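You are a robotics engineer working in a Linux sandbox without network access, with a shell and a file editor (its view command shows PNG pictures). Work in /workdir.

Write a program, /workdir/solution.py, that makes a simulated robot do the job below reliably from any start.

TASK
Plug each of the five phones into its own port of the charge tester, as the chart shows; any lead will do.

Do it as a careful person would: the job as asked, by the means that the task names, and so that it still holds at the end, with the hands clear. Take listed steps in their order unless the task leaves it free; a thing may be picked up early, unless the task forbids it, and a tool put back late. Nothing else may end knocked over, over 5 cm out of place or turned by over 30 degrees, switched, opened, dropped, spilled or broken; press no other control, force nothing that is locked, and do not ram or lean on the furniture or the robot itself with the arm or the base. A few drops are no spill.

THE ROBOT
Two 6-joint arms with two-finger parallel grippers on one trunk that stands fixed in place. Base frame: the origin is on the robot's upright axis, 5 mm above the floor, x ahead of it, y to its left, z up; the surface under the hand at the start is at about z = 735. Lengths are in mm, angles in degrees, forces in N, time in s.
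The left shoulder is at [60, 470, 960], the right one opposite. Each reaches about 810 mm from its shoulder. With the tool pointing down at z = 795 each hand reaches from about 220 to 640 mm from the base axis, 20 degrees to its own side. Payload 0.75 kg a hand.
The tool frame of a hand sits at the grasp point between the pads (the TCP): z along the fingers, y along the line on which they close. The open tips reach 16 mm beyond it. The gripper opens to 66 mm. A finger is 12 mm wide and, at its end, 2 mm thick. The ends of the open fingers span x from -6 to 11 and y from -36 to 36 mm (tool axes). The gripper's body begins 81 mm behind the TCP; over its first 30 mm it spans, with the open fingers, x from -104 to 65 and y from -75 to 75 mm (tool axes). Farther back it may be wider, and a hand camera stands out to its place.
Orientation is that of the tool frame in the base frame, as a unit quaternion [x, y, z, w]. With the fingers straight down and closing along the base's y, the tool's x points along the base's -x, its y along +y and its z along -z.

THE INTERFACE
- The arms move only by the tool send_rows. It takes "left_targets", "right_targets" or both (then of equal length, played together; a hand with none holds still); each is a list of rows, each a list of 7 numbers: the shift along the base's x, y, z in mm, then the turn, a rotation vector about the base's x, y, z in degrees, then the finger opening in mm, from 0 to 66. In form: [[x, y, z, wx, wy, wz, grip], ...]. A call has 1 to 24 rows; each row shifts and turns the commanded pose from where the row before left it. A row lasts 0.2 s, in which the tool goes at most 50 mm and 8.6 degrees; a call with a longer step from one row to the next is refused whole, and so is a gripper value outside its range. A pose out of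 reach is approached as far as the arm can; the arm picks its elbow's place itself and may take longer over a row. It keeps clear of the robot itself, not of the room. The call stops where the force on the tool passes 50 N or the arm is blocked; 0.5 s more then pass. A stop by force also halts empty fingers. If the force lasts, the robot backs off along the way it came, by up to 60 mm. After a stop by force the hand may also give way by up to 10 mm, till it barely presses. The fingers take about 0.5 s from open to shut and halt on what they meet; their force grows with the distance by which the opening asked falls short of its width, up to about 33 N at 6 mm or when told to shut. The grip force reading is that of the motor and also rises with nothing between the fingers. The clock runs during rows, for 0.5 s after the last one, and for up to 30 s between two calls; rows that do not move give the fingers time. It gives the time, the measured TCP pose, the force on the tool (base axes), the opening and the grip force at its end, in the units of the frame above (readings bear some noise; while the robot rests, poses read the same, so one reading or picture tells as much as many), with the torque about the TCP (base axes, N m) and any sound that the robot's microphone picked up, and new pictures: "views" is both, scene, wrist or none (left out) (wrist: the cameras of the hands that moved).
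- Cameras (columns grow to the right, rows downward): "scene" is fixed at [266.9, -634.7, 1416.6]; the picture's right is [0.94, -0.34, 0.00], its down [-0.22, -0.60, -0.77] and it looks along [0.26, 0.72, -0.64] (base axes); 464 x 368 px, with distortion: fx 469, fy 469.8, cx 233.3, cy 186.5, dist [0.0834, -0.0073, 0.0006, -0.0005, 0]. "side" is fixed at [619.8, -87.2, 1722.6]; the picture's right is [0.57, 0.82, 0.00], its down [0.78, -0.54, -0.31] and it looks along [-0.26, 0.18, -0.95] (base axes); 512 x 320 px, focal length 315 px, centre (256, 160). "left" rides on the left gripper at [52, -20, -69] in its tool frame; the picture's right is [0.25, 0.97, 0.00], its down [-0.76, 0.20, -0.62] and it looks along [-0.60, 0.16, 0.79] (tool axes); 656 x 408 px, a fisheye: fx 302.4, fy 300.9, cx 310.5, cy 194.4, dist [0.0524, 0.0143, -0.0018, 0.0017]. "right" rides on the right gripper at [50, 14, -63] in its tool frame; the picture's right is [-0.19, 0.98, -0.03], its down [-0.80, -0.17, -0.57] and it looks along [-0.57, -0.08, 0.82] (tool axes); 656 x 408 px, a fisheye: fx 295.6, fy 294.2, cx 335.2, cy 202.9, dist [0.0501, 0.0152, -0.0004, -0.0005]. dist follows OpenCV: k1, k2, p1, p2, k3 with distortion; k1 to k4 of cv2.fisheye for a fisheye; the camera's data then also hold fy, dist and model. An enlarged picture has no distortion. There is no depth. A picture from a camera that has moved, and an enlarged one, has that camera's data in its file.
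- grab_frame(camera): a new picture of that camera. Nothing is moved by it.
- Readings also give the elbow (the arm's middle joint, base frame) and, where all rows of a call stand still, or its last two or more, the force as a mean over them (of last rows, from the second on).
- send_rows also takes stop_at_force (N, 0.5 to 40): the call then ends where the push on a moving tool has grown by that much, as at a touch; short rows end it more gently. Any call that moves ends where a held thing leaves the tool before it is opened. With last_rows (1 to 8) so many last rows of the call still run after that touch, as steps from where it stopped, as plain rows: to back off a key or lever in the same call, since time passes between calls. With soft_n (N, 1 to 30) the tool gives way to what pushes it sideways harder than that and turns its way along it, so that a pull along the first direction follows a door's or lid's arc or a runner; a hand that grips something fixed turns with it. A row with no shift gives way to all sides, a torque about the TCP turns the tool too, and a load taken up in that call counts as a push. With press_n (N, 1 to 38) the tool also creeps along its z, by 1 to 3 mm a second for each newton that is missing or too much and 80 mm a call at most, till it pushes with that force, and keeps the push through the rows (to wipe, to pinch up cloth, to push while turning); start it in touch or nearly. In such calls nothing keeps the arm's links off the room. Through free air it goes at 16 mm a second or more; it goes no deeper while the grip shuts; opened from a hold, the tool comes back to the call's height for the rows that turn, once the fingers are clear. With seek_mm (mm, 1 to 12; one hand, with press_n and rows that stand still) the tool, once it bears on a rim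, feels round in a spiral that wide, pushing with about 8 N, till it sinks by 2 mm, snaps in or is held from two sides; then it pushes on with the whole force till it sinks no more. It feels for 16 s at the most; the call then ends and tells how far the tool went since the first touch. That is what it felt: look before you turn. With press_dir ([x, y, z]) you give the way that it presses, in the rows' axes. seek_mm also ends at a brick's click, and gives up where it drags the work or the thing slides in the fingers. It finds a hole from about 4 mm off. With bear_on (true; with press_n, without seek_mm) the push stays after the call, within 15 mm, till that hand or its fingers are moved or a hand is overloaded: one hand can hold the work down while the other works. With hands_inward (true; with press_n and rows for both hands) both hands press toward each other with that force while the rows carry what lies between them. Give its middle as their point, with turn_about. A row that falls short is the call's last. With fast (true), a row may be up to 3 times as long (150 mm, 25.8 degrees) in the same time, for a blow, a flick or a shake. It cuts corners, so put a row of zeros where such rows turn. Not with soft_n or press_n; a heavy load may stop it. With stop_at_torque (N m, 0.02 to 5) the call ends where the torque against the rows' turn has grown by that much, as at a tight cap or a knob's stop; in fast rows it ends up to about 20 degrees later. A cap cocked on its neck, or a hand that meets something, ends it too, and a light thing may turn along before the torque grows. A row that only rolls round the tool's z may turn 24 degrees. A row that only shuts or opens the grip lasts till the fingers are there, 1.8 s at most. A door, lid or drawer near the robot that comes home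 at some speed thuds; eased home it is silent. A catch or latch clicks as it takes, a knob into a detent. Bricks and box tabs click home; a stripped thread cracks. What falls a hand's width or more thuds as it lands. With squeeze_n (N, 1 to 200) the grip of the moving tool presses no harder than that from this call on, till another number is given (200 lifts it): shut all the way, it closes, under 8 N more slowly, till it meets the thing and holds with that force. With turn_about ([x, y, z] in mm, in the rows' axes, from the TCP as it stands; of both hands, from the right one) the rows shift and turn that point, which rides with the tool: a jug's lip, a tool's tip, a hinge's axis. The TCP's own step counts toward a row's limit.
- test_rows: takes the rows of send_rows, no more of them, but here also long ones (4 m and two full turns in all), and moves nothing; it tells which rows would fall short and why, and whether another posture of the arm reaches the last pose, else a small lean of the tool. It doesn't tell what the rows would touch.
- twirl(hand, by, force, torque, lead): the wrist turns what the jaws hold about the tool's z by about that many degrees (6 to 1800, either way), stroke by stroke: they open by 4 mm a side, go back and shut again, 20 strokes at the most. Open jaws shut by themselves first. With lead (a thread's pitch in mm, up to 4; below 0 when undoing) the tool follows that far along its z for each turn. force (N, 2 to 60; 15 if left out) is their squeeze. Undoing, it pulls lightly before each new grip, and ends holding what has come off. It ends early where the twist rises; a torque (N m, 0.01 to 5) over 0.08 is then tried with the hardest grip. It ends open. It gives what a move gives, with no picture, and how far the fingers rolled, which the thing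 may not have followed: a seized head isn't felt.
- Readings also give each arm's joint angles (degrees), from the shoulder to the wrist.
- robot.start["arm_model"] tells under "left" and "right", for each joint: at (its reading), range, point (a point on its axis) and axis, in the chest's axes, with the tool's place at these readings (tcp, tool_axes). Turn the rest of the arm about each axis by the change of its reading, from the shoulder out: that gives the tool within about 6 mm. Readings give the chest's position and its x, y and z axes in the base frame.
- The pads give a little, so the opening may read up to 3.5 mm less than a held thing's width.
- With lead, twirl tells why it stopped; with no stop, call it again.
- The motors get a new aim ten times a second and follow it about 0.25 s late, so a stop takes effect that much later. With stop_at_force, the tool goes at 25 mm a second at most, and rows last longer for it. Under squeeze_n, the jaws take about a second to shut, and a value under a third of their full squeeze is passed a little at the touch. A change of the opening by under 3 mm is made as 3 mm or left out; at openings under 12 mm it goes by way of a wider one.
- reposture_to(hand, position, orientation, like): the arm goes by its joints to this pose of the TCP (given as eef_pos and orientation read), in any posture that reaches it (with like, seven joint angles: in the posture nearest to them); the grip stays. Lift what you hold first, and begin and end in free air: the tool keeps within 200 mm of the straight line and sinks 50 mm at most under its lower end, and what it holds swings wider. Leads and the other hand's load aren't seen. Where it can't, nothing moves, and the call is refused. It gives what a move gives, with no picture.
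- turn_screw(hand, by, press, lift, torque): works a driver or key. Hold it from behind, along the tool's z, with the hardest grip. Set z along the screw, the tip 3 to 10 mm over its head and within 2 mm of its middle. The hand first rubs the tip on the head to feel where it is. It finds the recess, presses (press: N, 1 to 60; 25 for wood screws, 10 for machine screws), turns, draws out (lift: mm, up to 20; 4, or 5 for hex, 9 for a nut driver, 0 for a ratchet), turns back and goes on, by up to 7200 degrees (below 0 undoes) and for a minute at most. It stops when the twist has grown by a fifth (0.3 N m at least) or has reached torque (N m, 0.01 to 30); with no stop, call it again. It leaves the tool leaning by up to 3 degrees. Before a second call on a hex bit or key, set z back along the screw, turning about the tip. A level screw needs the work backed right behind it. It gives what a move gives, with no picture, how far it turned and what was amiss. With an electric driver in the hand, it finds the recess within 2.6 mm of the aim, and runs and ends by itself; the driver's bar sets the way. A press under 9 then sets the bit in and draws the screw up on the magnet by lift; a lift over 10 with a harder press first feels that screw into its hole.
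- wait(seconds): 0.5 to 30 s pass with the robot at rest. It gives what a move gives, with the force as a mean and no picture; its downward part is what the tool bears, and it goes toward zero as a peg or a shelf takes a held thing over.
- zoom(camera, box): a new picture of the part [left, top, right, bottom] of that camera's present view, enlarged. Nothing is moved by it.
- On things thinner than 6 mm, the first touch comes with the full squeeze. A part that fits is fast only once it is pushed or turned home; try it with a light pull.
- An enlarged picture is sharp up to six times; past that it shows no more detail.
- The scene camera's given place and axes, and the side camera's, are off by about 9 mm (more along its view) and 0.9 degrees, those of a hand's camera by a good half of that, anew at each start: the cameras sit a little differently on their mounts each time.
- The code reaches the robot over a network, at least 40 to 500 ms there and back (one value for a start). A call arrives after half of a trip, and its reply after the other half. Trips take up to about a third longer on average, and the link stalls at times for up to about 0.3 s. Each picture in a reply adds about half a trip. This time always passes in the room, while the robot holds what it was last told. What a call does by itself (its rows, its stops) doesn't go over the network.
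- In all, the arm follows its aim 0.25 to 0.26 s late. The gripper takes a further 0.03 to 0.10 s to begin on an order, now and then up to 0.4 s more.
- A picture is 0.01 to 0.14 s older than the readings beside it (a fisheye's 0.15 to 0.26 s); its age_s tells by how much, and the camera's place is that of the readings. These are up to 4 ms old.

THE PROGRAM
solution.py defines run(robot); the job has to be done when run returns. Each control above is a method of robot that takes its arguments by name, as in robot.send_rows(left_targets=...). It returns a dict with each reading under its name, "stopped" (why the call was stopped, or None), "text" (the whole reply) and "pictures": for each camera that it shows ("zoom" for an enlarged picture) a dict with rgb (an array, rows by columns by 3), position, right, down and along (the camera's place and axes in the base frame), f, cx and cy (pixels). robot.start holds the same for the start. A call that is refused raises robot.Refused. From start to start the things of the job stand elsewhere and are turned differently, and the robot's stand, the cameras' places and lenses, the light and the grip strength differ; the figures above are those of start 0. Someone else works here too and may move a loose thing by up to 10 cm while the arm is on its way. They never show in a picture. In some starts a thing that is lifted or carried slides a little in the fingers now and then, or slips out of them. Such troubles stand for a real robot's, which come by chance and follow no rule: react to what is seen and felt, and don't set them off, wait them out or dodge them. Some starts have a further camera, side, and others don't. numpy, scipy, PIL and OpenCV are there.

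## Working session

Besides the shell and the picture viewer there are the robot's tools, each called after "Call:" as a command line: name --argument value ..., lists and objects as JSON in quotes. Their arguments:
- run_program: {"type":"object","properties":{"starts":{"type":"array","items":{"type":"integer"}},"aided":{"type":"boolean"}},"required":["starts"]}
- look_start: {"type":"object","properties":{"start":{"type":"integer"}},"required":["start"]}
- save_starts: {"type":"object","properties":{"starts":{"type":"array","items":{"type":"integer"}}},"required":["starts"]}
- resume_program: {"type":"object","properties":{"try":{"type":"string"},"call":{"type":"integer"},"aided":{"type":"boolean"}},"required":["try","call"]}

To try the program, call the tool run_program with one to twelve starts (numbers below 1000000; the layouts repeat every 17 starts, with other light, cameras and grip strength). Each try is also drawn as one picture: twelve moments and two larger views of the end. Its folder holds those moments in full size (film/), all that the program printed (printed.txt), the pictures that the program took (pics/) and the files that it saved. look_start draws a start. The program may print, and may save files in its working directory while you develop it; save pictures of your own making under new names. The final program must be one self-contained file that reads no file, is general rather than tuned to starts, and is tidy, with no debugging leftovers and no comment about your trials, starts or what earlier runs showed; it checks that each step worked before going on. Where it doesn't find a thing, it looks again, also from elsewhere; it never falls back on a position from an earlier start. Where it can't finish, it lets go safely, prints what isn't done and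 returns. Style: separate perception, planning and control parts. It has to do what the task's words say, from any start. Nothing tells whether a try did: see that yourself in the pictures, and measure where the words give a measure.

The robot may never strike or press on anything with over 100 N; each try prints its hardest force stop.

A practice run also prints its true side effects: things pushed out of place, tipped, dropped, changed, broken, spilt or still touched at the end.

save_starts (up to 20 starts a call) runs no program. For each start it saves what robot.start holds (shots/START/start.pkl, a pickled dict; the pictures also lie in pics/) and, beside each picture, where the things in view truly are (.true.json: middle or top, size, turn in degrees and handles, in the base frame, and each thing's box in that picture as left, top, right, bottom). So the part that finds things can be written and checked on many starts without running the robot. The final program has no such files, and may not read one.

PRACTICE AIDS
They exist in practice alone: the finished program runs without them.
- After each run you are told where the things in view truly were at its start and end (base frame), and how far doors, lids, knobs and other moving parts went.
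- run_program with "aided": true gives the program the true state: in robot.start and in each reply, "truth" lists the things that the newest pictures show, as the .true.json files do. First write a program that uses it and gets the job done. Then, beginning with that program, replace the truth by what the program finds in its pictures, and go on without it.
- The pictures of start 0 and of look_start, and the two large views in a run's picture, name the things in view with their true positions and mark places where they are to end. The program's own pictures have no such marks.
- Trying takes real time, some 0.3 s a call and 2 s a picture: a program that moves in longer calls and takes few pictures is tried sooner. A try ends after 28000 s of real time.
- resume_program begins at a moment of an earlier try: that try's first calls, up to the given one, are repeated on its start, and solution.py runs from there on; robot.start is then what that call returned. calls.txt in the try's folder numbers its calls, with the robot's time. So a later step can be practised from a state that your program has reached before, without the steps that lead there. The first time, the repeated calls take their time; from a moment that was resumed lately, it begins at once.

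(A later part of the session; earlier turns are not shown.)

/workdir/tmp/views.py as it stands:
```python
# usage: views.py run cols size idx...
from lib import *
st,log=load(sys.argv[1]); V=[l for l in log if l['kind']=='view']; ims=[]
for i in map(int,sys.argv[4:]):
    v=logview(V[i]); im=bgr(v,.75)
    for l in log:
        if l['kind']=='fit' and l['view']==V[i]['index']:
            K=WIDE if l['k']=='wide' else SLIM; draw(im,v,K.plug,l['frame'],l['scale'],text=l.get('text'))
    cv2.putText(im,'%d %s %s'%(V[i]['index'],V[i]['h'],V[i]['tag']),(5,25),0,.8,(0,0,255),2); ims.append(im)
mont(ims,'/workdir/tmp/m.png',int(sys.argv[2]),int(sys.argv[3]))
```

Call:
run_program --starts '[101,104,105,106,108,109,110,111,112,115,116,117]' --aided true

```text
start 101: the program ran to its end; ended at 1972 s after 806 calls; force stops 3, the hardest at 54 N; side effects: none; picture: runs/021_start101/film.png
truly, at the start (base frame, mm): white charging lead middle [371.0, 176.0, 747.0]; wide lead plug middle [505.0, 226.0, 748.0], turned -62.0 degrees; slim lead plug middle [480.0, 168.0, 747.0], turned -62.0 degrees; blue charging lead middle [386.0, 113.0, 746.0]; wide lead plug middle [527.0, 118.0, 748.0], turned -97.0 degrees; slim lead plug middle [470.0, 7.0, 747.0], turned -140.0 degrees; black charging lead middle [294.0, 45.0, 745.0]; wide lead plug middle [414.0, -44.0, 748.0], turned -137.0 degrees; slim lead plug middle [344.0, -49.0, 747.0], turned -146.0 degrees; teal charging lead middle [299.0, -122.0, 745.0]; wide lead plug middle [391.0, -114.0, 748.0], turned -129.0 degrees; slim lead plug middle [440.0, -118.0, 747.0], turned -55.0 degrees; purple charging lead middle [281.0, -167.0, 747.0]; wide lead plug middle [421.0, -178.0, 748.0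], turned -86.0 degrees; slim lead plug middle [363.0, -265.0, 747.0], turned -138.0 degrees; cased phone middle [518.0, -233.0, 782.0], turned -105.0 degrees
truly, at the end (base frame, mm): white charging lead middle [444.0, 95.0, 770.0]; wide lead plug middle [481.0, -51.0, 783.0], turned -106.0 degrees; slim lead plug middle [551.0, 207.0, 782.0], turned -105.0 degrees; blue charging lead middle [412.0, 64.0, 763.0]; wide lead plug middle [489.0, -21.0, 783.0], turned -107.0 degrees; slim lead plug middle [531.0, 131.0, 782.0], turned -105.0 degrees; black charging lead middle [402.0, 3.0, 764.0]; wide lead plug middle [466.0, -108.0, 782.0], turned -109.0 degrees; slim lead plug middle [504.0, 51.0, 784.0], turned -86.0 degrees; teal charging lead middle [326.0, -148.0, 759.0]; wide lead plug middle [458.0, -138.0, 782.0], turned -104.0 degrees; slim lead plug middle [440.0, -213.0, 782.0], turned -105.0 degrees; purple charging lead middle [334.0, -155.0, 763.0]; wide lead plug middle [474.0, -80.0, 782.0], turned -105.0 degrees; slim lead plug middle [420.0, -289.0, 782.0], turned -105.0 degrees; cased phone middle [498.0, -309.0, 782.0], turned -105.0 degrees

start 104: the program ran to its end; ended at 1056 s after 509 calls; force stops 0; side effects: none; picture: runs/021_start104/film.png
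truly, at the start (base frame, mm): white charging lead middle [311.0, 280.0, 753.0]; wide lead plug middle [470.0, 312.0, 753.0], turned -72.0 degrees; slim lead plug middle [384.0, 247.0, 753.0], turned -69.0 degrees; blue charging lead middle [337.0, 200.0, 752.0]; wide lead plug middle [462.0, 211.0, 753.0], turned -70.0 degrees; slim lead plug middle [461.0, 147.0, 753.0], turned -120.0 degrees; black charging lead middle [294.0, 34.0, 752.0]; wide lead plug middle [402.0, 110.0, 753.0], turned -65.0 degrees; slim lead plug middle [419.0, 70.0, 753.0], turned -70.0 degrees; teal charging lead middle [296.0, 43.0, 752.0]; wide lead plug middle [423.0, 1.0, 753.0], turned -114.0 degrees; slim lead plug middle [400.0, -37.0, 753.0], turned -114.0 degrees; purple charging lead middle [341.0, -71.0, 751.0]; wide lead plug middle [479.0, -90.0, 753.0], turned -110.0 degrees; slim lead plug middle [411.0, -190.0, 753.0], turned -151.0 degrees; cased phone middle [588.0, 244.0, 789.0], turned -94.0 degrees
truly, at the end (base frame, mm): white charging lead middle [410.0, 204.0, 772.0]; wide lead plug middle [488.0, 64.0, 792.0], turned -94.0 degrees; slim lead plug middle [510.0, 331.0, 789.0], turned -92.0 degrees; blue charging lead middle [390.0, 188.0, 767.0]; wide lead plug middle [490.0, 97.0, 792.0], turned -94.0 degrees; slim lead plug middle [505.0, 250.0, 789.0], turned -93.0 degrees; black charging lead middle [355.0, -74.0, 766.0]; wide lead plug middle [481.0, -34.0, 792.0], turned -94.0 degrees; slim lead plug middle [481.0, -104.0, 789.0], turned -94.0 degrees; teal charging lead middle [382.0, 92.0, 766.0]; wide lead plug middle [483.0, -1.0, 792.0], turned -95.0 degrees; slim lead plug middle [499.0, 167.0, 789.0], turned -89.0 degrees; purple charging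 lead middle [364.0, -73.0, 770.0]; wide lead plug middle [485.0, 31.0, 792.0], turned -93.0 degrees; slim lead plug middle [476.0, -185.0, 789.0], turned -94.0 degrees; screenless phone middle [477.0, -421.0, 765.0], turned -113.0 degrees

start 105: the program ran to its end; ended at 1337 s after 649 calls; force stops 0; side effects: none; picture: runs/021_start105/film.png
truly, at the start (base frame, mm): white charging lead middle [404.0, 238.0, 737.0]; wide lead plug middle [508.0, 362.0, 739.0], turned -39.0 degrees; slim lead plug middle [489.0, 265.0, 738.0], turned -25.0 degrees; blue charging lead middle [361.0, 129.0, 738.0]; wide lead plug middle [498.0, 120.0, 739.0], turned -89.0 degrees; slim lead plug middle [476.0, 143.0, 738.0], turned -102.0 degrees; black charging lead middle [298.0, 28.0, 740.0]; wide lead plug middle [415.0, 71.0, 739.0], turned -100.0 degrees; slim lead plug middle [423.0, 25.0, 739.0], turned -110.0 degrees; teal charging lead middle [275.0, -38.0, 739.0]; wide lead plug middle [429.0, -7.0, 739.0], turned -91.0 degrees; slim lead plug middle [363.0, -114.0, 738.0], turned -68.0 degrees; purple charging lead middle [382.0, -205.0, 737.0]; wide lead plug middle [485.0, -127.0, 739.0], turned -56.0 degrees; slim lead plug middle [510.0, -200.0, 738.0], turned -120.0 degrees; cased phone middle [586.0, -126.0, 774.0], turned -90.0 degrees
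truly, at the end (base frame, mm): white charging lead middle [403.0, 186.0, 756.0]; wide lead plug middle [495.0, 45.0, 779.0], turned -91.0 degrees; slim lead plug middle [505.0, 309.0, 774.0], turned -88.0 degrees; blue charging lead middle [389.0, 160.0, 752.0]; wide lead plug middle [494.0, 80.0, 779.0], turned -90.0 degrees; slim lead plug middle [506.0, 230.0, 774.0], turned -90.0 degrees; black charging lead middle [393.0, 66.0, 755.0]; wide lead plug middle [495.0, -22.0, 779.0], turned -91.0 degrees; slim lead plug middle [505.0, 151.0, 773.0], turned -90.0 degrees; teal charging lead middle [375.0, -101.0, 752.0]; wide lead plug middle [495.0, -56.0, 779.0], turned -90.0 degrees; slim lead plug middle [505.0, -126.0, 774.0], turned -90.0 degrees; purple charging lead middle [384.0, -106.0, 755.0]; wide lead plug middle [495.0, 11.0, 779.0], turned -89.0 degrees; slim lead plug middle [505.0, -205.0, 774.0], turned -90.0 degrees; screenless phone middle [495.0, -499.0, 751.0], turned -94.0 degrees

start 106: the program ran to its end; ended at 1054 s after 540 calls; force stops 0; side effects: none; picture: runs/021_start106/film.png
truly, at the start (base frame, mm): white charging lead middle [348.0, 206.0, 744.0]; wide lead plug middle [489.0, 213.0, 746.0], turned -76.0 degrees; slim lead plug middle [459.0, 221.0, 745.0], turned -85.0 degrees; blue charging lead middle [276.0, 96.0, 743.0]; wide lead plug middle [355.0, 144.0, 746.0], turned -91.0 degrees; slim lead plug middle [396.0, 177.0, 745.0], turned -22.0 degrees; black charging lead middle [314.0, -9.0, 747.0]; wide lead plug middle [443.0, 24.0, 746.0], turned -63.0 degrees; slim lead plug middle [428.0, 36.0, 745.0], turned -66.0 degrees; teal charging lead middle [319.0, -29.0, 744.0];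 wide lead plug middle [450.0, -10.0, 746.0], turned -90.0 degrees; slim lead plug middle [448.0, -54.0, 745.0], turned -90.0 degrees; purple charging lead middle [295.0, -137.0, 743.0]; wide lead plug middle [435.0, -107.0, 746.0], turned -73.0 degrees; slim lead plug middle [407.0, -181.0, 745.0], turned -81.0 degrees; cased phone middle [569.0, -113.0, 782.0], turned -90.0 degrees
truly, at the end (base frame, mm): white charging lead middle [398.0, 192.0, 765.0]; wide lead plug middle [484.0, 55.0, 784.0], turned -90.0 degrees; slim lead plug middle [489.0, 324.0, 782.0], turned -90.0 degrees; blue charging lead middle [376.0, 167.0, 761.0]; wide lead plug middle [485.0, 87.0, 784.0], turned -91.0 degrees; slim lead plug middle [488.0, 242.0, 782.0], turned -90.0 degrees; black charging lead middle [378.0, 75.0, 762.0]; wide lead plug middle [483.0, -9.0, 784.0], turned -90.0 degrees; slim lead plug middle [487.0, 160.0, 782.0], turned -90.0 degrees; teal charging lead middle [381.0, -19.0, 760.0]; wide lead plug middle [484.0, -41.0, 783.0], turned -89.0 degrees; slim lead plug middle [485.0, -111.0, 782.0], turned -91.0 degrees; purple charging lead middle [367.0, -87.0, 763.0]; wide lead plug middle [483.0, 22.0, 785.0], turned -86.0 degrees; slim lead plug middle [485.0, -195.0, 782.0], turned -91.0 degrees; screenless phone middle [524.0, -408.0, 759.0], turned -119.0 degrees

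start 108: the program ran to its end; ended at 1177 s after 579 calls; force stops 1, the hardest at 50 N; side effects: none; picture: runs/021_start108/film.png
truly, at the start (base frame, mm): white charging lead middle [354.0, 203.0, 737.0]; wide lead plug middle [453.0, 292.0, 740.0], turned -107.0 degrees; slim lead plug middle [497.0, 140.0, 739.0], turned -84.0 degrees; blue charging lead middle [351.0, 97.0, 738.0]; wide lead plug middle [486.0, 116.0, 740.0], turned -79.0 degrees; slim lead plug middle [464.0, 67.0, 739.0], turned -127.0 degrees; black charging lead middle [289.0, 66.0, 738.0]; wide lead plug middle [422.0, 14.0, 740.0], turned -114.0 degrees; slim lead plug middle [358.0, -36.0, 739.0], turned -117.0 degrees; teal charging lead middle [378.0, -107.0, 737.0]; wide lead plug middle [490.0, -20.0, 740.0], turned -59.0 degrees; slim lead plug middle [491.0, -116.0, 739.0], turned -113.0 degrees; purple charging lead middle [369.0, -324.0, 737.0]; wide lead plug middle [474.0, -237.0, 740.0], turned -50.0 degrees; slim lead plug middle [506.0, -359.0, 739.0], turned -105.0 degrees; cased phone middle [603.0, -177.0, 776.0], turned -86.0 degrees
truly, at the end (base frame, mm): white charging lead middle [406.0, 112.0, 760.0]; wide lead plug middle [504.0, -16.0, 778.0], turned -90.0 degrees; slim lead plug middle [485.0, 251.0, 776.0], turned -84.0 degrees; blue charging lead middle [384.0, 88.0, 754.0]; wide lead plug middle [502.0, 15.0, 777.0], turned -89.0 degrees; slim lead plug middle [492.0, 169.0, 776.0], turned -85.0 degrees; black charging lead middle [393.0, -1.0, 755.0]; wide lead plug middle [509.0, -81.0, 777.0], turned -86.0 degrees; slim lead plug middle [498.0, 87.0, 776.0], turned -86.0 degrees; teal charging lead middle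 [404.0, -199.0, 754.0]; wide lead plug middle [513.0, -113.0, 777.0], turned -86.0 degrees; slim lead plug middle [519.0, -184.0, 776.0], turned -86.0 degrees; purple charging lead middle [400.0, -167.0, 756.0]; wide lead plug middle [508.0, -49.0, 777.0], turned -85.0 degrees; slim lead plug middle [525.0, -266.0, 776.0], turned -86.0 degrees; rear shell middle [484.0, 529.0, 738.0], turned -85.0 degrees

start 109: the program ran to its end; ended at 1051 s after 509 calls; force stops 0; side effects: none; picture: runs/021_start109/film.png
truly, at the start (base frame, mm): white charging lead middle [347.0, 316.0, 747.0]; wide lead plug middle [428.0, 361.0, 747.0], turned -36.0 degrees; slim lead plug middle [466.0, 375.0, 747.0], turned -49.0 degrees; blue charging lead middle [321.0, 153.0, 745.0]; wide lead plug middle [395.0, 206.0, 747.0], turned -79.0 degrees; slim lead plug middle [468.0, 200.0, 747.0], turned -94.0 degrees; black charging lead middle [343.0, 67.0, 746.0]; wide lead plug middle [431.0, 133.0, 747.0], turned -109.0 degrees; slim lead plug middle [475.0, 97.0, 747.0], turned -87.0 degrees; teal charging lead middle [348.0, 25.0, 745.0]; wide lead plug middle [473.0, 77.0, 747.0], turned -91.0 degrees; slim lead plug middle [479.0, 6.0, 747.0], turned -92.0 degrees; purple charging lead middle [376.0, -41.0, 746.0]; wide lead plug middle [501.0, -46.0, 747.0], turned -82.0 degrees; slim lead plug middle [504.0, -19.0, 747.0], turned -96.0 degrees; cased phone middle [591.0, 330.0, 783.0], turned -88.0 degrees
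truly, at the end (base frame, mm): white charging lead middle [418.0, 268.0, 767.0]; wide lead plug middle [510.0, 140.0, 785.0], turned -88.0 degrees; slim lead plug middle [506.0, 407.0, 782.0], turned -86.0 degrees; blue charging lead middle [418.0, 209.0, 762.0]; wide lead plug middle [510.0, 173.0, 785.0], turned -88.0 degrees; slim lead plug middle [508.0, 326.0, 782.0], turned -86.0 degrees; black charging lead middle [406.0, 158.0, 759.0]; wide lead plug middle [513.0, 75.0, 785.0], turned -88.0 degrees; slim lead plug middle [512.0, 247.0, 782.0], turned -88.0 degrees; teal charging lead middle [395.0, 19.0, 762.0]; wide lead plug middle [515.0, 43.0, 785.0], turned -88.0 degrees; slim lead plug middle [523.0, -28.0, 783.0], turned -89.0 degrees; purple charging lead middle [435.0, -5.0, 769.0]; wide lead plug middle [512.0, 107.0, 785.0], turned -88.0 degrees; slim lead plug middle [526.0, -108.0, 783.0], turned -89.0 degrees; screenless phone middle [518.0, -357.0, 760.0], turned -110.0 degrees

start 110: the program ran to its end; ended at 834 s after 452 calls; force stops 0; side effects: none; picture: runs/021_start110/film.png
truly, at the start (base frame, mm): white charging lead middle [345.0, 259.0, 750.0]; wide lead plug middle [423.0, 367.0, 752.0], turned -45.0 degrees; slim lead plug middle [452.0, 334.0, 751.0], turned -45.0 degrees; blue charging lead middle [329.0, 250.0, 752.0]; wide lead plug middle [458.0, 253.0, 752.0], turned -60.0 degrees; slim lead plug middle [441.0, 193.0, 751.0], turned -104.0 degrees; black charging lead middle [282.0, 98.0, 750.0]; wide lead plug middle [409.0, 165.0, 752.0], turned -67.0 degrees; slim lead plug middle [397.0, 118.0, 751.0], turned -68.0 degrees; teal charging lead middle [336.0, 31.0, 750.0];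 wide lead plug middle [456.0, 89.0, 752.0], turned -74.0 degrees; slim lead plug middle [466.0, 46.0, 751.0], turned -74.0 degrees; purple charging lead middle [296.0, 22.0, 752.0]; wide lead plug middle [429.0, 58.0, 752.0], turned -82.0 degrees; slim lead plug middle [421.0, 3.0, 752.0], turned -92.0 degrees; cased phone middle [544.0, 436.0, 788.0], turned -82.0 degrees
truly, at the end (base frame, mm): white charging lead middle [371.0, 266.0, 763.0]; wide lead plug middle [487.0, 193.0, 791.0], turned -83.0 degrees; slim lead plug middle [473.0, 345.0, 787.0], turned -82.0 degrees; blue charging lead middle [388.0, 282.0, 771.0]; wide lead plug middle [492.0, 160.0, 791.0], turned -82.0 degrees; slim lead plug middle [462.0, 424.0, 787.0], turned -80.0 degrees; black charging lead middle [384.0, 169.0, 768.0]; wide lead plug middle [501.0, 93.0, 791.0], turned -82.0 degrees; slim lead plug middle [485.0, 264.0, 788.0], turned -82.0 degrees; teal charging lead middle [399.0, -1.0, 767.0]; wide lead plug middle [496.0, 127.0, 791.0], turned -82.0 degrees; slim lead plug middle [533.0, -88.0, 787.0], turned -82.0 degrees; purple charging lead middle [391.0, -6.0, 767.0]; wide lead plug middle [506.0, 60.0, 791.0], turned -82.0 degrees; slim lead plug middle [522.0, -8.0, 787.0], turned -80.0 degrees; cased phone middle [544.0, 436.0, 788.0], turned -82.0 degrees

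start 111: the program ran to its end; ended at 1570 s after 625 calls; force stops 0; side effects: none; picture: runs/021_start111/film.png
truly, at the start (base frame, mm): white charging lead middle [294.0, 202.0, 743.0]; wide lead plug middle [389.0, 187.0, 743.0], turned -127.0 degrees; slim lead plug middle [428.0, 174.0, 744.0], turned -134.0 degrees; blue charging lead middle [373.0, 77.0, 741.0]; wide lead plug middle [508.0, 76.0, 743.0], turned -80.0 degrees; slim lead plug middle [456.0, -12.0, 743.0], turned -159.0 degrees; black charging lead middle [293.0, -31.0, 743.0]; wide lead plug middle [412.0, 53.0, 748.0], turned -28.0 degrees; slim lead plug middle [411.0, -71.0, 743.0], turned -100.0 degrees; teal charging lead middle [307.0, -118.0, 742.0]; wide lead plug middle [446.0, -72.0, 743.0], turned -59.0 degrees; slim lead plug middle [408.0, -186.0, 743.0], turned -104.0 degrees; purple charging lead middle [327.0, -288.0, 741.0]; wide lead plug middle [443.0, -215.0, 743.0], turned -57.0 degrees; slim lead plug middle [455.0, -315.0, 743.0], turned -101.0 degrees; cased phone middle [585.0, -207.0, 778.0], turned -94.0 degrees
truly, at the end (base frame, mm): white charging lead middle [439.0, 106.0, 765.0]; wide lead plug middle [515.0, -33.0, 779.0], turned -98.0 degrees; slim lead plug middle [537.0, 233.0, 778.0], turned -93.0 degrees; blue charging lead middle [416.0, 91.0, 755.0]; wide lead plug middle [517.0, -2.0, 779.0], turned -98.0 degrees; slim lead plug middle [531.0, 154.0, 778.0], turned -95.0 degrees; black charging lead middle [420.0, -23.0, 762.0]; wide lead plug middle [510.0, -96.0, 779.0], turned -95.0 degrees; slim lead plug middle [525.0, 73.0, 778.0], turned -94.0 degrees; teal charging lead middle [388.0, -128.0, 755.0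]; wide lead plug middle [507.0, -126.0, 779.0], turned -95.0 degrees; slim lead plug middle [504.0, -201.0, 778.0], turned -95.0 degrees; purple charging lead middle [389.0, -164.0, 758.0]; wide lead plug middle [512.0, -65.0, 779.0], turned -93.0 degrees; slim lead plug middle [498.0, -281.0, 778.0], turned -95.0 degrees; screenless phone middle [425.0, -573.0, 756.0], turned -85.0 degrees

start 112: the program ran to its end; ended at 1282 s after 624 calls; force stops 0; side effects: none; picture: runs/021_start112/film.png
truly, at the start (base frame, mm): white charging lead middle [370.0, 162.0, 748.0]; wide lead plug middle [426.0, 78.0, 750.0], turned -86.0 degrees; slim lead plug middle [452.0, 64.0, 750.0], turned -170.0 degrees; blue charging lead middle [356.0, -30.0, 748.0]; wide lead plug middle [488.0, 6.0, 750.0], turned -99.0 degrees; slim lead plug middle [475.0, -42.0, 749.0], turned -63.0 degrees; black charging lead middle [286.0, -161.0, 748.0]; wide lead plug middle [396.0, -125.0, 750.0], turned -84.0 degrees; slim lead plug middle [414.0, -152.0, 750.0], turned -82.0 degrees; teal charging lead middle [304.0, -219.0, 749.0]; wide lead plug middle [437.0, -204.0, 750.0], turned -95.0 degrees; slim lead plug middle [429.0, -248.0, 749.0], turned -92.0 degrees; purple charging lead middle [316.0, -290.0, 750.0]; wide lead plug middle [431.0, -294.0, 750.0], turned -99.0 degrees; slim lead plug middle [451.0, -315.0, 749.0], turned -74.0 degrees; cased phone middle [541.0, -326.0, 785.0], turned -102.0 degrees
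truly, at the end (base frame, mm): white charging lead middle [434.0, 7.0, 769.0]; wide lead plug middle [489.0, -143.0, 789.0], turned -101.0 degrees; slim lead plug middle [550.0, 117.0, 785.0], turned -101.0 degrees; blue charging lead middle [404.0, -15.0, 763.0]; wide lead plug middle [496.0, -110.0, 789.0], turned -103.0 degrees; slim lead plug middle [532.0, 39.0, 785.0], turned -100.0 degrees; black charging lead middle [393.0, -111.0, 763.0]; wide lead plug middle [476.0, -206.0, 789.0], turned -102.0 degrees; slim lead plug middle [517.0, -41.0, 785.0], turned -101.0 degrees; teal charging lead middle [367.0, -213.0, 763.0]; wide lead plug middle [470.0, -238.0, 789.0], turned -102.0 degrees; slim lead plug middle [461.0, -310.0, 785.0], turned -102.0 degrees; purple charging lead middle [352.0, -256.0, 765.0]; wide lead plug middle [483.0, -174.0, 789.0], turned -102.0 degrees; slim lead plug middle [444.0, -387.0, 785.0], turned -103.0 degrees; cased phone middle [525.0, -405.0, 785.0], turned -102.0 degrees

start 115: the program ran to its end; ended at 1372 s after 664 calls; force stops 3, the hardest at 53 N; side effects: none; picture: runs/021_start115/film.png
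truly, at the start (base frame, mm): white charging lead middle [401.0, 279.0, 747.0]; wide lead plug middle [407.0, 396.0, 745.0], turned -17.0 degrees; slim lead plug middle [477.0, 402.0, 744.0], turned -39.0 degrees; blue charging lead middle [342.0, 201.0, 746.0]; wide lead plug middle [441.0, 289.0, 745.0], turned -61.0 degrees; slim lead plug middle [463.0, 251.0, 744.0], turned -64.0 degrees; black charging lead middle [319.0, 225.0, 744.0]; wide lead plug middle [451.0, 192.0, 746.0], turned -110.0 degrees; slim lead plug middle [425.0, 154.0, 745.0], turned -112.0 degrees; teal charging lead middle [308.0, 110.0, 744.0]; wide lead plug middle [450.0, 115.0, 745.0], turned -86.0 degrees; slim lead plug middle [418.0, 75.0, 744.0], turned -85.0 degrees; purple charging lead middle [373.0, -84.0, 743.0]; wide lead plug middle [509.0, -51.0, 745.0], turned -72.0 degrees; slim lead plug middle [493.0, -84.0, 744.0], turned -77.0 degrees; cased phone middle [570.0, 405.0, 780.0], turned -86.0 degrees
truly, at the end (base frame, mm): white charging lead middle [416.0, 255.0, 767.0]; wide lead plug middle [497.0, 136.0, 785.0], turned -86.0 degrees; slim lead plug middle [490.0, 400.0, 780.0], turned -85.0 degrees; blue charging lead middle [394.0, 151.0, 760.0]; wide lead plug middle [502.0, 69.0, 785.0], turned -86.0 degrees; slim lead plug middle [500.0, 242.0, 780.0], turned -86.0 degrees; black charging lead middle [386.0, 239.0, 762.0]; wide lead plug middle [495.0, 169.0, 785.0], turned -86.0 degrees; slim lead plug middle [495.0, 321.0, 780.0], turned -86.0 degrees; teal charging lead middle [385.0, -15.0, 760.0]; wide lead plug middle [504.0, 35.0, 784.0], turned -86.0 degrees; slim lead plug middle [518.0, -34.0, 779.0], turned -86.0 degrees; purple charging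 lead middle [395.0, -15.0, 762.0]; wide lead plug middle [499.0, 102.0, 785.0], turned -86.0 degrees; slim lead plug middle [523.0, -113.0, 779.0], turned -87.0 degrees; silicone pad middle [504.0, -487.0, 756.0], turned -110.0 degrees

start 116: the program ran to its end; ended at 2905 s after 1134 calls; force stops 0; side effects: none; picture: runs/021_start116/film.png
truly, at the start (base frame, mm): white charging lead middle [406.0, 167.0, 751.0]; wide lead plug middle [520.0, 239.0, 753.0], turned -64.0 degrees; slim lead plug middle [538.0, 147.0, 753.0], turned -103.0 degrees; blue charging lead middle [301.0, 105.0, 751.0]; wide lead plug middle [438.0, 65.0, 753.0], turned -130.0 degrees; slim lead plug middle [403.0, 74.0, 753.0], turned -94.0 degrees; black charging lead middle [344.0, -39.0, 756.0]; wide lead plug middle [452.0, 18.0, 754.0], turned -32.0 degrees; slim lead plug middle [463.0, -35.0, 755.0], turned -110.0 degrees; teal charging lead middle [361.0, -50.0, 753.0]; wide lead plug middle [435.0, -99.0, 754.0], turned -138.0 degrees; slim lead plug middle [462.0, -173.0, 753.0], turned -138.0 degrees; purple charging lead middle [325.0, -315.0, 751.0]; wide lead plug middle [415.0, -250.0, 753.0], turned -83.0 degrees; slim lead plug middle [447.0, -252.0, 753.0], turned -65.0 degrees; cased phone middle [589.0, -216.0, 789.0], turned -96.0 degrees
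truly, at the end (base frame, mm): white charging lead middle [429.0, 127.0, 764.0]; wide lead plug middle [432.0, -19.0, 755.0], turned -178.0 degrees; slim lead plug middle [552.0, 225.0, 789.0], turned -90.0 degrees; blue charging lead middle [419.0, 86.0, 765.0]; wide lead plug middle [529.0, -13.0, 788.0], turned -97.0 degrees; slim lead plug middle [534.0, 146.0, 789.0], turned -97.0 degrees; black charging lead middle [408.0, -114.0, 764.0]; wide lead plug middle [516.0, -133.0, 788.0], turned -96.0 degrees; slim lead plug middle [506.0, -207.0, 789.0], turned -98.0 degrees; teal charging lead middle [422.0, -26.0, 763.0]; wide lead plug middle [519.0, -103.0, 788.0], turned -96.0 degrees; slim lead plug middle [534.0, 63.0, 789.0], turned -92.0 degrees; purple charging lead middle [396.0, -157.0, 768.0]; wide lead plug middle [522.0, -73.0, 788.0], turned -94.0 degrees; slim lead plug middle [498.0, -289.0, 789.0], turned -98.0 degrees; screenless phone middle [498.0, -501.0, 765.0], turned -127.0 degrees

start 117: the program ran to its end; ended at 2723 s after 1018 calls; force stops 0; side effects: none; picture: runs/021_start117/film.png
truly, at the start (base frame, mm): white charging lead middle [351.0, 361.0, 732.0]; wide lead plug middle [477.0, 421.0, 735.0], turned -87.0 degrees; slim lead plug middle [474.0, 350.0, 734.0], turned -51.0 degrees; blue charging lead middle [355.0, 178.0, 734.0]; wide lead plug middle [462.0, 251.0, 736.0], turned -28.0 degrees; slim lead plug middle [438.0, 240.0, 734.0], turned 4.0 degrees; black charging lead middle [346.0, 118.0, 734.0]; wide lead plug middle [455.0, 171.0, 735.0], turned -31.0 degrees; slim lead plug middle [470.0, 139.0, 734.0], turned -64.0 degrees; teal charging lead middle [298.0, 81.0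, 734.0]; wide lead plug middle [433.0, 89.0, 735.0], turned -95.0 degrees; slim lead plug middle [421.0, 51.0, 735.0], turned -94.0 degrees; purple charging lead middle [379.0, 12.0, 733.0]; wide lead plug middle [509.0, -13.0, 735.0], turned -109.0 degrees; slim lead plug middle [493.0, -55.0, 734.0], turned -109.0 degrees; cased phone middle [623.0, -12.0, 772.0], turned -87.0 degrees
truly, at the end (base frame, mm): white charging lead middle [429.0, 282.0, 755.0]; wide lead plug middle [525.0, 151.0, 774.0], turned -88.0 degrees; slim lead plug middle [514.0, 419.0, 772.0], turned -85.0 degrees; blue charging lead middle [419.0, 236.0, 746.0]; wide lead plug middle [523.0, 185.0, 774.0], turned -89.0 degrees; slim lead plug middle [519.0, 336.0, 769.0], turned -87.0 degrees; black charging lead middle [399.0, 160.0, 744.0]; wide lead plug middle [528.0, 84.0, 774.0], turned -85.0 degrees; slim lead plug middle [447.0, 264.0, 745.0], turned -59.0 degrees; teal charging lead middle [425.0, 62.0, 751.0]; wide lead plug middle [531.0, 51.0, 774.0], turned -87.0 degrees; slim lead plug middle [537.0, -17.0, 771.0], turned -88.0 degrees; purple charging lead middle [419.0, 3.0, 749.0]; wide lead plug middle [527.0, 118.0, 774.0], turned -87.0 degrees; slim lead plug middle [543.0, -100.0, 771.0], turned -87.0 degrees; cased phone middle [510.0, 315.0, 778.0], turned -52.0 degrees
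```

```bash
cd /workdir && for s in 101 104 105 106 108 109 110 111 112 115 116 117; do echo -n "$s: "; grep -h -E '^RESULT|^calls|Error' runs/021_start$s/printed.txt | sed 's/ \[(.*//' | tr '\n' ' '; echo "anew $(grep -c 'anew' runs/021_start$s/printed.txt) press $(grep -c '^Pressing' runs/021_start$s/printed.txt) pop $(grep -c pop runs/021_start$s/printed.txt)"; done; python3 tmp/t45.py '021_*' | cut -c1-200; cat tmp/brief.sh
```

```text
101: RESULT empty ['the phone for port 4'] steps 18 sweeps 12 calls 806 real 2610 cpu 623 sim 1972 anew 1 press 5 pop 1
104: RESULT empty [] steps 16 sweeps 1 calls 509 real 1304 cpu 116 sim 1056 anew 0 press 1 pop 0
105: RESULT empty [] steps 24 sweeps 1 calls 649 real 1645 cpu 152 sim 1336 anew 2 press 3 pop 0
106: RESULT empty [] steps 19 sweeps 1 calls 540 real 1330 cpu 122 sim 1054 anew 1 press 0 pop 0
108: RESULT empty [] steps 22 sweeps 1 calls 579 real 1464 cpu 154 sim 1177 anew 1 press 0 pop 0
109: RESULT empty [] steps 17 sweeps 1 calls 509 real 1362 cpu 153 sim 1051 anew 0 press 0 pop 0
110: RESULT empty [] steps 14 sweeps 1 calls 452 real 1146 cpu 92 sim 834 anew 0 press 1 pop 0
111: RESULT empty [] steps 21 sweeps 2 calls 625 real 1857 cpu 242 sim 1569 anew 0 press 1 pop 0
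112: RESULT empty [] steps 23 sweeps 1 calls 624 real 1631 cpu 217 sim 1282 anew 1 press 0 pop 0
115: RESULT empty [] steps 21 sweeps 1 calls 664 real 1781 cpu 172 sim 1372 anew 3 press 0 pop 0
116: RESULT empty ['port 2'] steps 45 sweeps 8 calls 1134 real 3925 cpu 804 sim 2905 anew 8 press 1 pop 0
117: RESULT empty ['the phone for port 4'] steps 45 sweeps 5 calls 1018 real 3503 cpu 677 sim 2722 anew 24 press 3 pop 0
101 6 wide r -3 lean 28 (0.4 0.4 0.1) 3:1.6 8:3.3 8:3.2 13:3.6 18:4.7 23:5.6 28:7.1 28:7.2 yz (0.2, -1.5) | n 3 T dx ['2.4', '-1.46'] pitch ['0.24', '-2.81', '-0.3']
101 11 slim l 0 lean 16 (0.4 -0.0 -0.8) 3:2.6 3:3.2 8:6.2 8:6.5 13:6.8 yz (-0.4, -1.4) | n 1 F dx [] pitch ['-1.42', '1.15']
101 14 wide l -7 lean 28 (0.1 2.9 -2.0) 3:0.3 8:0.5 11:4.8 13:6.1 13:6.5 yz (-1.1, -0.8) | n 1 F dx [] pitch ['-0.03', '-2.05']
105 7 slim r -3 lean 28 (0.3 0.7 -0.4) 3:2.0 3:2.1 8:2.3 13:2.3 18:2.5 23:2.7 yz (1.2, -0.8) | n 3 T dx ['1.07', '0.69'] pitch ['0.5', '0.08', '-2.86']
106 3 slim r -3 lean 28 (2.6 0.6 0.8) 3:4.2 3:4.1 8:4.4 13:4.7 18:5.0 yz (2.4, 0.2) | n 2 T dx ['-2.21'] pitch ['-4.27', '5.64']
106 13 wide l -3 lean 28 (2.0 -0.3 -0.3) 3:2.4 8:2.5 12:2.5 yz (-0.2, -0.6) | n 2 T dx ['1.51'] pitch ['-0.05', '-0.05']
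108 10 wide l -3 lean 22 (0.9 -1.7 -1.1) 3:0.9 8:0.9 yz (-3.8, -1.7) | n 2 T dx ['0.53'] pitch ['-0.08', '-0.05']
111 16 wide r -3 lean 28 (1.0 0.1 -0.8) 3:1.3 8:1.2 11:1.2 yz (0.1, -1.1) | n 2 T dx ['0.74'] pitch ['6.91', '-5.15']
115 5 slim r -3 lean 40 (-0.0 2.4 -1.3) 3:0.1 8:0.2 13:0.6 18:0.8 20:1.0 yz (1.6, -1.5) | n 2 T dx ['-0.01'] pitch ['0.22', '-0.18']
115 11 slim l -3 lean 16 (1.2 1.1 -0.5) 3:1.5 8:1.7 13:2.1 yz (0.5, -1.1) | n 5 N dx ['0.66', '0.49', '-0.'] pitch ['-6.42', '1.25', '-2.31']
117 5 slim l -3 lean 28 (0.2 -1.4 -0.3) 3:1.6 3:1.5 8:2.0 13:1.9 18:2.2 23:2.4 yz (-2.2, -1.5) | n 2 T dx ['-1.88'] pitch ['-0.22', '-1.78']
117 14 slim r 0 lean 34 (-0.3 1.0 -0.9) 3:0.6 8:0.8 13:0.8 17:1.0 19:1.1 yz (0.9, -2.0) | n 2 T dx ['0.46'] pitch ['-0.02', '-0.3']
slim 54 forces (array([ 3.,  8., 13., 18., 22., 23.]), array([ 1, 21, 26,  4,  1,  1])) stall [1.2  2.33 3.8  5.7  7.4 ] home [ 2.4   6.03  7.7   9.04 12.9 ]
wide 54 forces (array([ 8., 13., 18.]), array([ 9, 36,  9])) stall [3.8  4.9  6.15 8.7  9.7 ] home [ 8.7   9.03 10.25 11.2  11.7 ]
#!/bin/bash
for r in "$@"; do echo "== $r"; grep -h -E "^STEP|anew|RESULT|Pressing|Error|Trouble|heard|^calls" /workdir/runs/$r/printed.txt | sed -E 's/STEP //; s/(Trying|Looking) anew, since( the)?/ !/; s/ lean / l/; s/ cost / $/; s/ \[16. 16.\]//; s/body@-3/b/; s/the commanded pose is now.*//; s/arm was stopped in row//; s/Pressing the plug in/ P/; s/c[0-9]+ v/v/; s/the phone for port/ph/; s/^(RESULT.*sweeps [0-9]+).*/\1/; s/ (wide|slim) 0\./-\1./; s/-wide/-w/; s/-slim/-s/; s/ -> REST/>/; s/ -> phone />ph/; s/ -> port />p/' | cut -c1-${W:-100}; done
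```

```bash
cd /workdir && W=90 tmp/brief.sh 021_start101 021_start116; W=90 tmp/brief.sh 021_start117 | head -48
```

```text
== 021_start101
0 v43 purple-s.44 (-68,-208,-32) r b l28 $0.1>ph3
1 v48 black-s.56 (-142,-5,-39) l b l28 $3.5>ph4
2 v54 purple-w.57 (-36,-108,14) r b l22 $4.5>(-50,-253,-31)
3 v58 green-s.56 (-33,-45,44) r b l28 $0.5>ph5
4 v63 green-w.65 (-74,-50,-7) r b l28 $1.1>p5
5 v68 black-w.55 (-71,16,-58) r b l16 $1.3>p4
6 v73 purple-w.51 (-45,-257,-32) r b l28 $2.3>p3
7 v81 white-w.53 (-56,303,41) l b l22 $3.6>(-64,334,46)
8 v85 white-s.47 (-61,244,37) l b l28 $0.6>ph2
9 v90 white-w.46 (-48,345,17) l b l34 $3.7>p2
10 v95 blue-w.60 (-5,203,15) l cord@-43 l12 $5.0>(-42,184,35)
11 v97 blue-s.54 (-39,85,-27) l body@0 l16 $1.6>ph1
 P ph 1 home.
12 v104 blue-w.52 (-12,175,-8) l cord@-43 l0 [16.  4.] $12.7>(-74,149,37)
13 v105 blue-w.56 (-57,121,-30) l b l28 [ 5. 16.] $10.4>p1
 ! a finger did not get down beside the blue wide plug.
14 v108 blue-w.43 (-52,133,-24) l body@-7 l28 [ 4. 16.] $11.8>p1
   [call 518] ['heard: pop']
 P port 1 home.
 P ph 3 home.
 P ph 1 home.
 P ph 2 home.
RESULT empty ['ph 4'] steps 18 sweeps 12
calls 806 real 2610 cpu 623 sim 1972
== 021_start116
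0 v41 blue-w.68 (-109,129,-33) l b l22 $-1.3>(-91,152,-16)
1 v45 purple-s.57 (-64,-186,31) r b l16 $0.3>ph3
2 v53 white-s.69 (-16,221,-7) l b l22 $4.9>(-64,344,41)
3 v63 blue-s.61 (-130,126,0) l b l28 $0.9>ph1
 P ph 1 home.
4 v70 green-s.60 (-58,-106,-41) r b l34 $2.4>(-91,152,32)
5 v74 black-s.37 (-71,31,-14) r b l28 $1.9>ph5
6 v81 black-w.59 (-76,90,59) r b l28 $2.1>p5
7 v86 purple-w.63 (-81,-166,15) r b l28 $2.3>p3
8 v93 white-w.58 (-50,306,10) l b l42 $5.9>(-105,-87,-64)
9 v98 white-s.57 (-101,263,68) l b l28 $0.6>ph2
10 v104 green-s.54 (-113,96,73) l b l10 $2.9>(-105,152,55)
11 v115 blue-w.73 (-38,164,-41) l b l10 $1.2>(-64,320,24)
12 v119 green-s.55 (-113,151,75) l b l28 $0.6>ph4
13 v124 white-w.47 (-126,-28,-85) r body@0 l28 [16.  5.] $12.1>p2
 ! white wide plug does not lie as it seemed to.
 ! right arm did not get where it was sent.
15 v126 white-w.37 (-126,-28,-85) r body@0 l22 [16.  5.] $16.0>p2
 ! white wide plug does not lie as it seemed to.
16 v129 green-w.57 (-71,-136,-36) r cord@-113 l12 $17.9>(-108,-72,-50)
 ! right arm did not get where it was sent.
 ! right arm did not get where it was sent.
18 v132 green-w.55 (-111,-101,-76) r b l28 [ 6. 16.] $10.1>p4
19 v149 white-w.45! (-107,-3,-87) l cord@-104 l25 $16.4>(-97,55,-114)
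20 v153 blue-w.54! (-70,313,51) l body@0 l0 $2.8>(-119,344,52)
21 v156 blue-w.64 (-105,343,83) l b l40 $2.4>p1
22 v169 white-w.54! (-53,74,-69) l cord@-98 l12 $15.3>(-85,141,-53)
 ! fingers closed to 0.0 mm on the white wide plug.
23 v171 white-w.50! (-78,69,-85) l cord@-79 l0 $16.5>(-97,129,-52)
 ! fingers closed to 0.0 mm on the white wide plug.
24 v186 white-w.40 (-89,65,-99) l cord@-83 l12 $19.9>(-100,126,-66)
25 v187 white-w.51 (-87,90,-83) l cord@-67 l38 $15.4>(-119,145,-46)
26 v190 white-w.53 (-62,183,-36) l body@0 l22 $10.6>(-92,20,-49)
27 v193 white-w.52 (-99,33,-81) r b l0 $13.0>(-78,20,-57)
28 v196 white-w.53 (-83,21,-73) l b l22 $15.3>(-64,20,-50)
29 v199 white-w.48 (-72,21,-69) r b l0 $18.3>(-92,20,-58)
30 v202 white-w.49 (-97,22,-85) r body@-7 l10 $18.3>(-78,20,-59)
31 v205 white-w.51 (-81,21,-75) l b l22 $23.5>(-64,20,-51)
32 v208 white-w.47 (-68,20,-69) r b l0 $20.9>(-92,20,-58)
33 v211 white-w.50 (-96,23,-82) r body@-7 l10 $23.5>(-64,20,-54)
34 v215 white-w.47 (-70,18,-71) l cord@-121 l0 $28.3>(-75,37,-60)
 ! fingers closed to 0.4 mm on the white wide plug.
35 v217 white-w.50 (-74,17,-78) l cord@-122 l25 $31.7>(-78,36,-67)
36 v218 white-w.43 (-99,51,-87) r b l22 [ 8. 16.] $20.5>(-92,20,-81)
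37 v222 white-w.46 (-91,14,-87) l cord@-137 l38 $28.0>(-93,33,-77)
38 v223 white-w.51 (-105,49,-89) r body@0 l22 [ 3. 16.] $27.7>(-92,20,-84)
39 v226 white-w.45 (-93,21,-90) l b l22 $35.0>(-78,20,-62)
40 v229 white-w.52 (-82,21,-75) r b l0 $34.7>(-64,20,-51)
41 v233 white-w.48 (-72,17,-69) l cord@-120 l12 $35.6>(-77,36,-59)
42 v234 white-w.45 (-101,47,-87) r b l10 [ 9. 16.] $29.8>(-92,32,-60)
43 v237 white-w.54 (-96,30,-80) r body@-7 l10 $33.5>(-78,20,-56)
44 v241 white-w.51 (-83,19,-75) l cord@-137 l0 $36.1>(-87,38,-65)
RESULT empty ['port 2'] steps 45 sweeps 8
calls 1134 real 3925 cpu 804 sim 2905
== 021_start117
0 v43 green-s.62 (-119,-60,-7) l b l22 $-0.7>(-162,-184,-46)
1 v47 white-w.63 (-46,304,0) l b l10 $3.4>(-50,343,16)
2 v51 white-s.55 (-50,235,30) l b l22 $0.4>ph2
 P ph 2 home.
3 v57 blue-s.59 (-93,128,90) l body@0 l28 [16.  5.] $2.4>ph1
4 v63 purple-s.55 (-54,-170,-22) r b l28 $4.8>ph3
5 v68 black-s.60 (-63,21,31) l b l28 $0.9>ph4
6 v86 blue-w.64 (-7,192,34) l cord@-42 l12 $0.4>(-34,184,19)
7 v88 purple-w.59 (-35,-128,-27) l b l28 $1.7>p3
8 v93 black-w.49 (-22,71,-3) l b l28 $3.9>p4
9 v100 green-w.65 (-47,51,7) l b l42 $5.2>(-50,-64,-28)
10 v105 blue-w.63 (-4,197,41) l cord@-69 l0 $1.4>(-44,187,28)
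11 v107 white-w.63 (-40,346,3) l b l16 $2.9>p2
12 v112 blue-w.67 (-40,202,35) l cord@-43 l25 $8.3>(-63,187,49)
13 v113 blue-w.70 (-54,183,28) l body@-7 l28 $1.6>p1
14 v118 green-s.59 (-166,-180,-72) r body@0 l34 [ 7. 16.] $9.6>ph5
15 v126 green-w.40 (-53,-56,-68) l cord@-75 l12 $18.4>(-100,1,-48)
 ! fingers closed to 0.0 mm on the green wide plug.
16 v129 green-w.45 (-66,-54,-65) l body@-7 l28 $16.8>p5
 ! green wide plug does not lie as it seemed to.
17 v133 green-w.37 (-67,-50,-64) l cord@-129 l0 [ 4. 16.] $17.3>(-121,0,-51)
 ! fingers closed to 0.0 mm on the green wide plug.
18 v134 green-w.49 (-70,-44,-63) l b l22 $19.7>p5
 ! green wide plug does not lie as it seemed to.
19 v138 green-w.29 (-66,-43,-67) l cord@-60 l12 $21.5>(-114,0,-28)
 ! fingers closed to 0.0 mm on the green wide plug.
20 v141 green-w.50! (-73,-45,-54) l cord@-135 l0 [16.  5.] $16.9>(-132,-2,-42)
21 v142 green-w.55 (-119,-20,-67) l body@0 l40 [12. 11.] $16.4>p5
 P port 5 home.
 P ph 1 home.
25 v167 black-s.33 (-56,133,8) l b l22 $3.1>ph4
 ! black slim plug does not lie as it seemed to.
26 v169 black-s.36 (-52,133,9) l b l34 $4.2>ph4
 ! black slim plug does not lie as it seemed to.
27 v171 black-s.30 (-52,133,9) l body@-7 l16 $9.1>ph4
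 ! black slim plug does not lie as it seemed to.
28 v174 black-s.31! (-48,134,12) l b l22 $10.9>(-134,223,46)
 ! black slim plug does not lie as it seemed to.
29 v176 black-s.18 (-52,133,9) l body@-7 l40 $14.1>ph4
 ! black slim plug does not lie as it seemed to.
30 v178 black-s.12 (-52,133,9) l b l45 $16.6>ph4
 ! black slim plug does not lie as it seemed to.
31 v180 black-s.07 (-52,133,9) l b l28 $20.1>ph4
 ! black slim plug does not lie as it seemed to.
32 v184 black-s.29! (-40,123,8) l body@0 l10 $4.4>(-134,223,51)
 ! black slim plug does not lie as it seemed to.
33 v194 black slim -0.22 (-50,134,9) l cord@-133 l12 $18.2>(-69,129,0)
```

```bash
cd /workdir && grep -E "seat|Pressing|press " runs/021_start101/printed.txt | tail -24 | cut -c1-190; echo; sed -n '/^STEP 5 /,/^STEP 6 /p' runs/021_start117/printed.txt | grep -v top | cut -c1-190; sed -n '/^STEP 21 /,/^STEP 25 /p' runs/021_start117/printed.txt | grep -v top| cut -c1-190
```

```text
   press False 3N(0.3 1.4 -2.5) 8N(0.5 1.0 -2.5) 11N(4.8 -0.7 -1.0) 13N(6.1 -1.2 -0.9) 13N(6.5 -1.1 -0.8) (6.7 -0.9 -0.9)
   seat 112 port 1 [-1.45  0.14  0.17 -0.14 -1.39  0.71] False
Pressing the plug in port 1 home.
   press True 3N(7.2 -0.6 0.1) 8N(9.0 -0.7 0.2)* (8.7 -0.4 0.1)
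   seat 113 port 1 [ 0.65  0.17 -0.14 -0.2   0.5  -1.96] True
   seat 114 the phone for port 3 [-3.83  0.31 -0.12  0.48  0.06 -1.49] False
Pressing the plug in the phone for port 3 home.
   press False 3N(3.1 -0.9 0.4) 3N(5.0 -0.7 0.2) 3N(5.8 -0.5 -0.1) 8N(6.1 -0.3 -0.2) 13N(6.4 -0.3 -0.3) 18N(7.3 -0.1 0.2) 23N(7.5 0.2 -0.2) 28N(7.7 0.2 -0.2) (7.4 -0.3 -0.1)
   seat 115 the phone for port 3 [ 0.75  0.14 -0.06  0.67  0.13 -0.2 ] True
   seat 116 the phone for port 5 [ 0.46 -0.06  0.06 -0.29 -0.26  0.22] True
   seat 117 port 5 [-0.04 -0.26 -0.02  0.06 -0.07  0.59] True
   seat 118 port 4 [-0.15  0.45  0.04 -0.24 -0.07 -3.1 ] True
   seat 119 port 3 [-0.05 -0.02  0.09  0.35 -0.83  0.56] True
   seat 120 port 2 [ 0.06 -0.12 -0.15  0.71  0.62 -1.09] True
   seat 121 port 1 [-0.53  0.22  0.04  0.68 -0.55 -1.77] True
   seat 122 the phone for port 4 None False
   seat 123 the phone for port 1 [-19.98  -0.35   0.13   0.15  -0.86   2.44] False
Pressing the plug in the phone for port 1 home.
   press False 3N(-8.4 0.1 1.9) 3N(-2.5 -0.7 2.7) 3N(3.1 0.0 2.8) 3N(6.4 -0.4 0.3) 3N(6.7 -0.5 0.2) 8N(7.0 -0.8 0.1) 13N(7.4 -0.8 -0.3) (6.8 -0.6 0.3)
   seat 124 the phone for port 1 [ 0.04 -0.47  0.15 -0.05 -0.53  0.1 ] True
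   seat 125 the phone for port 2 [-0.74 -0.18  0.18  0.67 -0.51  5.68] False
Pressing the plug in the phone for port 2 home.
   press False 3N(5.6 -0.5 -0.3) 8N(6.8 -0.4 -0.2) 8N(6.9 -0.5 -0.3) 13N(7.2 -0.6 -0.4) (6.7 -0.4 -0.2)
   seat 126 the phone for port 2 [ 0.18 -0.6   0.18  0.08 -0.39  0.25] True

STEP 5 c265 v68 black slim 0.60 (-63,21,31) l body@-3 lean 28 [16. 16.] cost 0.9 -> phone 4
   lying 68 q 0.63/1 [ 1.59  0.44 -1.16  2.58 -3.26  0.78]
   lying 69 q 0.51/1 [-0.17 -0.03  0.38  0.93  1.5  -0.07]
   landed 1.5 miss [-1.17 -2.29] plug z -0.8
   width 11.2 excess 0.02
   held 70 q 0.55/7 [-0.81  0.13  0.72  0.2  -0.22  0.17] ('slim', [502.0, 245.0, 771.0], 3.0, 91)
   mouth 70 True [ 0.    0.17 -0.18]
   touch aim [-0.  0.] (-8.2 -0.6 -0.5) (-3.7 -0.1 -0.1) (0.2 -1.4 -0.3)
   press False 3N(1.6 -1.5 -0.4) 3N(1.5 -1.6 -0.5) 8N(2.0 -1.8 -1.1) 13N(1.9 -1.9 -1.3) 18N(2.2 -2.0 -1.4) 23N(2.4 -2.2 -1.5) (1.7 -1.5 -1.3)
   held 71 q 0.56/7 [ 0.56  0.24 -0.37  0.4  -1.78  0.05] ('slim', [502.0, 246.0, 768.0], 3.0, 92)
   mouth 71 True [-1.88  0.39  0.  ]
   touch aim [-0. -0.] (-7.8 -0.5 0.0) (-3.3 -0.7 0.4) (0.3 -0.6 -0.5)
   press True 3N(3.4 -0.7 0.3) 3N(4.9 -0.9 -0.5) 3N(5.0 -0.9 -0.5) 8N(8.0 -0.4 -0.5) 8N(9.2 -0.5 -0.8)* (8.9 -0.5 -0.5)
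   seat 72 the phone for port 4 [ 1.25 -0.15 -0.95  0.08 -3.89 -0.14] True
STEP 6 c342 v86 blue wide 0.64 (-7,192,34) l cord@-42 lean 12 [16. 16.] cost 0.4 -> REST(-34,184,19)
STEP 21 c661 v142 green wide 0.55 (-119,-20,-67) l body@0 lean 40 [12. 11.] cost 16.4 -> port 5
   lying 142 q 0.48/7 [ 3.3  -0.51  1.    0.45 11.82  4.38]
   lying 143 q 0.40/7 [-1.06 -0.13  1.12  0.17  3.09  0.09]
   landed 0.9 miss [0.63 0.2 ] plug z 2.3
   width 15.5 excess -0.16
   held 144 q 0.62/2 [-1.51  0.17 -0.74 -1.13 -5.88 -1.64] ('wide', [505.0, 44.0, 771.0], 2.0, 97)
   mouth 144 False [0. 0. 0.]
   mouth 145 True [-0.    0.08 -0.04]
   touch aim [0. 0.] (-9.1 0.0 0.1) (-3.0 0.5 -0.8) (1.1 -0.6 -0.3)
   press True 3N(2.4 -0.7 -0.2) 3N(2.8 -0.6 -0.3) 8N(4.3 0.1 -0.5) 8N(5.5 -0.1 -0.4) 13N(8.4 0.2 -0.5) 13N(9.2 0.3 -0.5)* (9.2 -0.1 -0.4)
   seat 146 port 5 [-0.94 -0.14 -0.3   0.33  0.63  1.06] False
Pressing the plug in port 5 home.
   width 15.5 excess -0.16
   press False 3N(8.5 0.3 0.1) 8N(10.0 -0.0 0.0) 8N(10.1 0.0 0.0) 13N(10.3 -0.0 -0.1) 18N(10.6 -0.0 -0.3) (10.0 -0.3 0.1)
   seat 147 port 5 [ 0.34 -0.32 -0.15  0.38  0.69  0.05] True
   seat 148 the phone for port 3 [-0.01 -0.21  0.13  0.48  0.15 -0.11] True
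   seat 149 the phone for port 5 [-0.53 -0.57  0.11  0.42 -0.17 -1.72] True
   seat 150 port 5 [ 0.4  -0.29 -0.2   0.53  1.   -0.02] True
   seat 151 port 4 [-0.01 -0.21  0.18 -0.25 -1.23  0.39] True
   seat 152 port 3 [ 0.43 -0.18 -0.01  0.56  0.1   0.24] True
   seat 153 port 2 [ 0.7  -0.1  -0.26  0.5   1.05 -0.74] True
   seat 154 port 1 [ 0.17  0.39 -0.12 -0.47  0.47 -1.86] True
   seat 155 the phone for port 4 None False
   seat 156 the phone for port 1 [-2.37 -0.56  0.12 -1.63 -1.1   2.21] False
Pressing the plug in the phone for port 1 home.
   width 11.2 excess 0.02
   press False 3N(7.3 -0.1 0.5) 3N(7.9 -0.3 0.0) 8N(8.3 -0.1 -0.4) 13N(8.6 -0.1 -0.7) 18N(8.9 -0.1 -0.8) (8.3 -0.3 -0.5)
   seat 157 the phone for port 1 [ 1.2  -0.37 -0.03  0.05  0.3   0.03] True
   seat 158 the phone for port 2 [ 0.52 -0.7   0.07  0.    0.27  1.14] True
STEP 25 c776 v167 black slim 0.33 (-56,133,8) l body@-3 lean 22 [16. 16.] cost 3.1 -> phone 4
```

```bash
cd /workdir/tmp && python3 views.py 021_start117 4 380 72 77 86 100 105 107 112 155 && cp m.png m1.png && python3 views.py 021_start101 4 380 95 97 103 104 105 107 122 130
```

```text
(no output)
```

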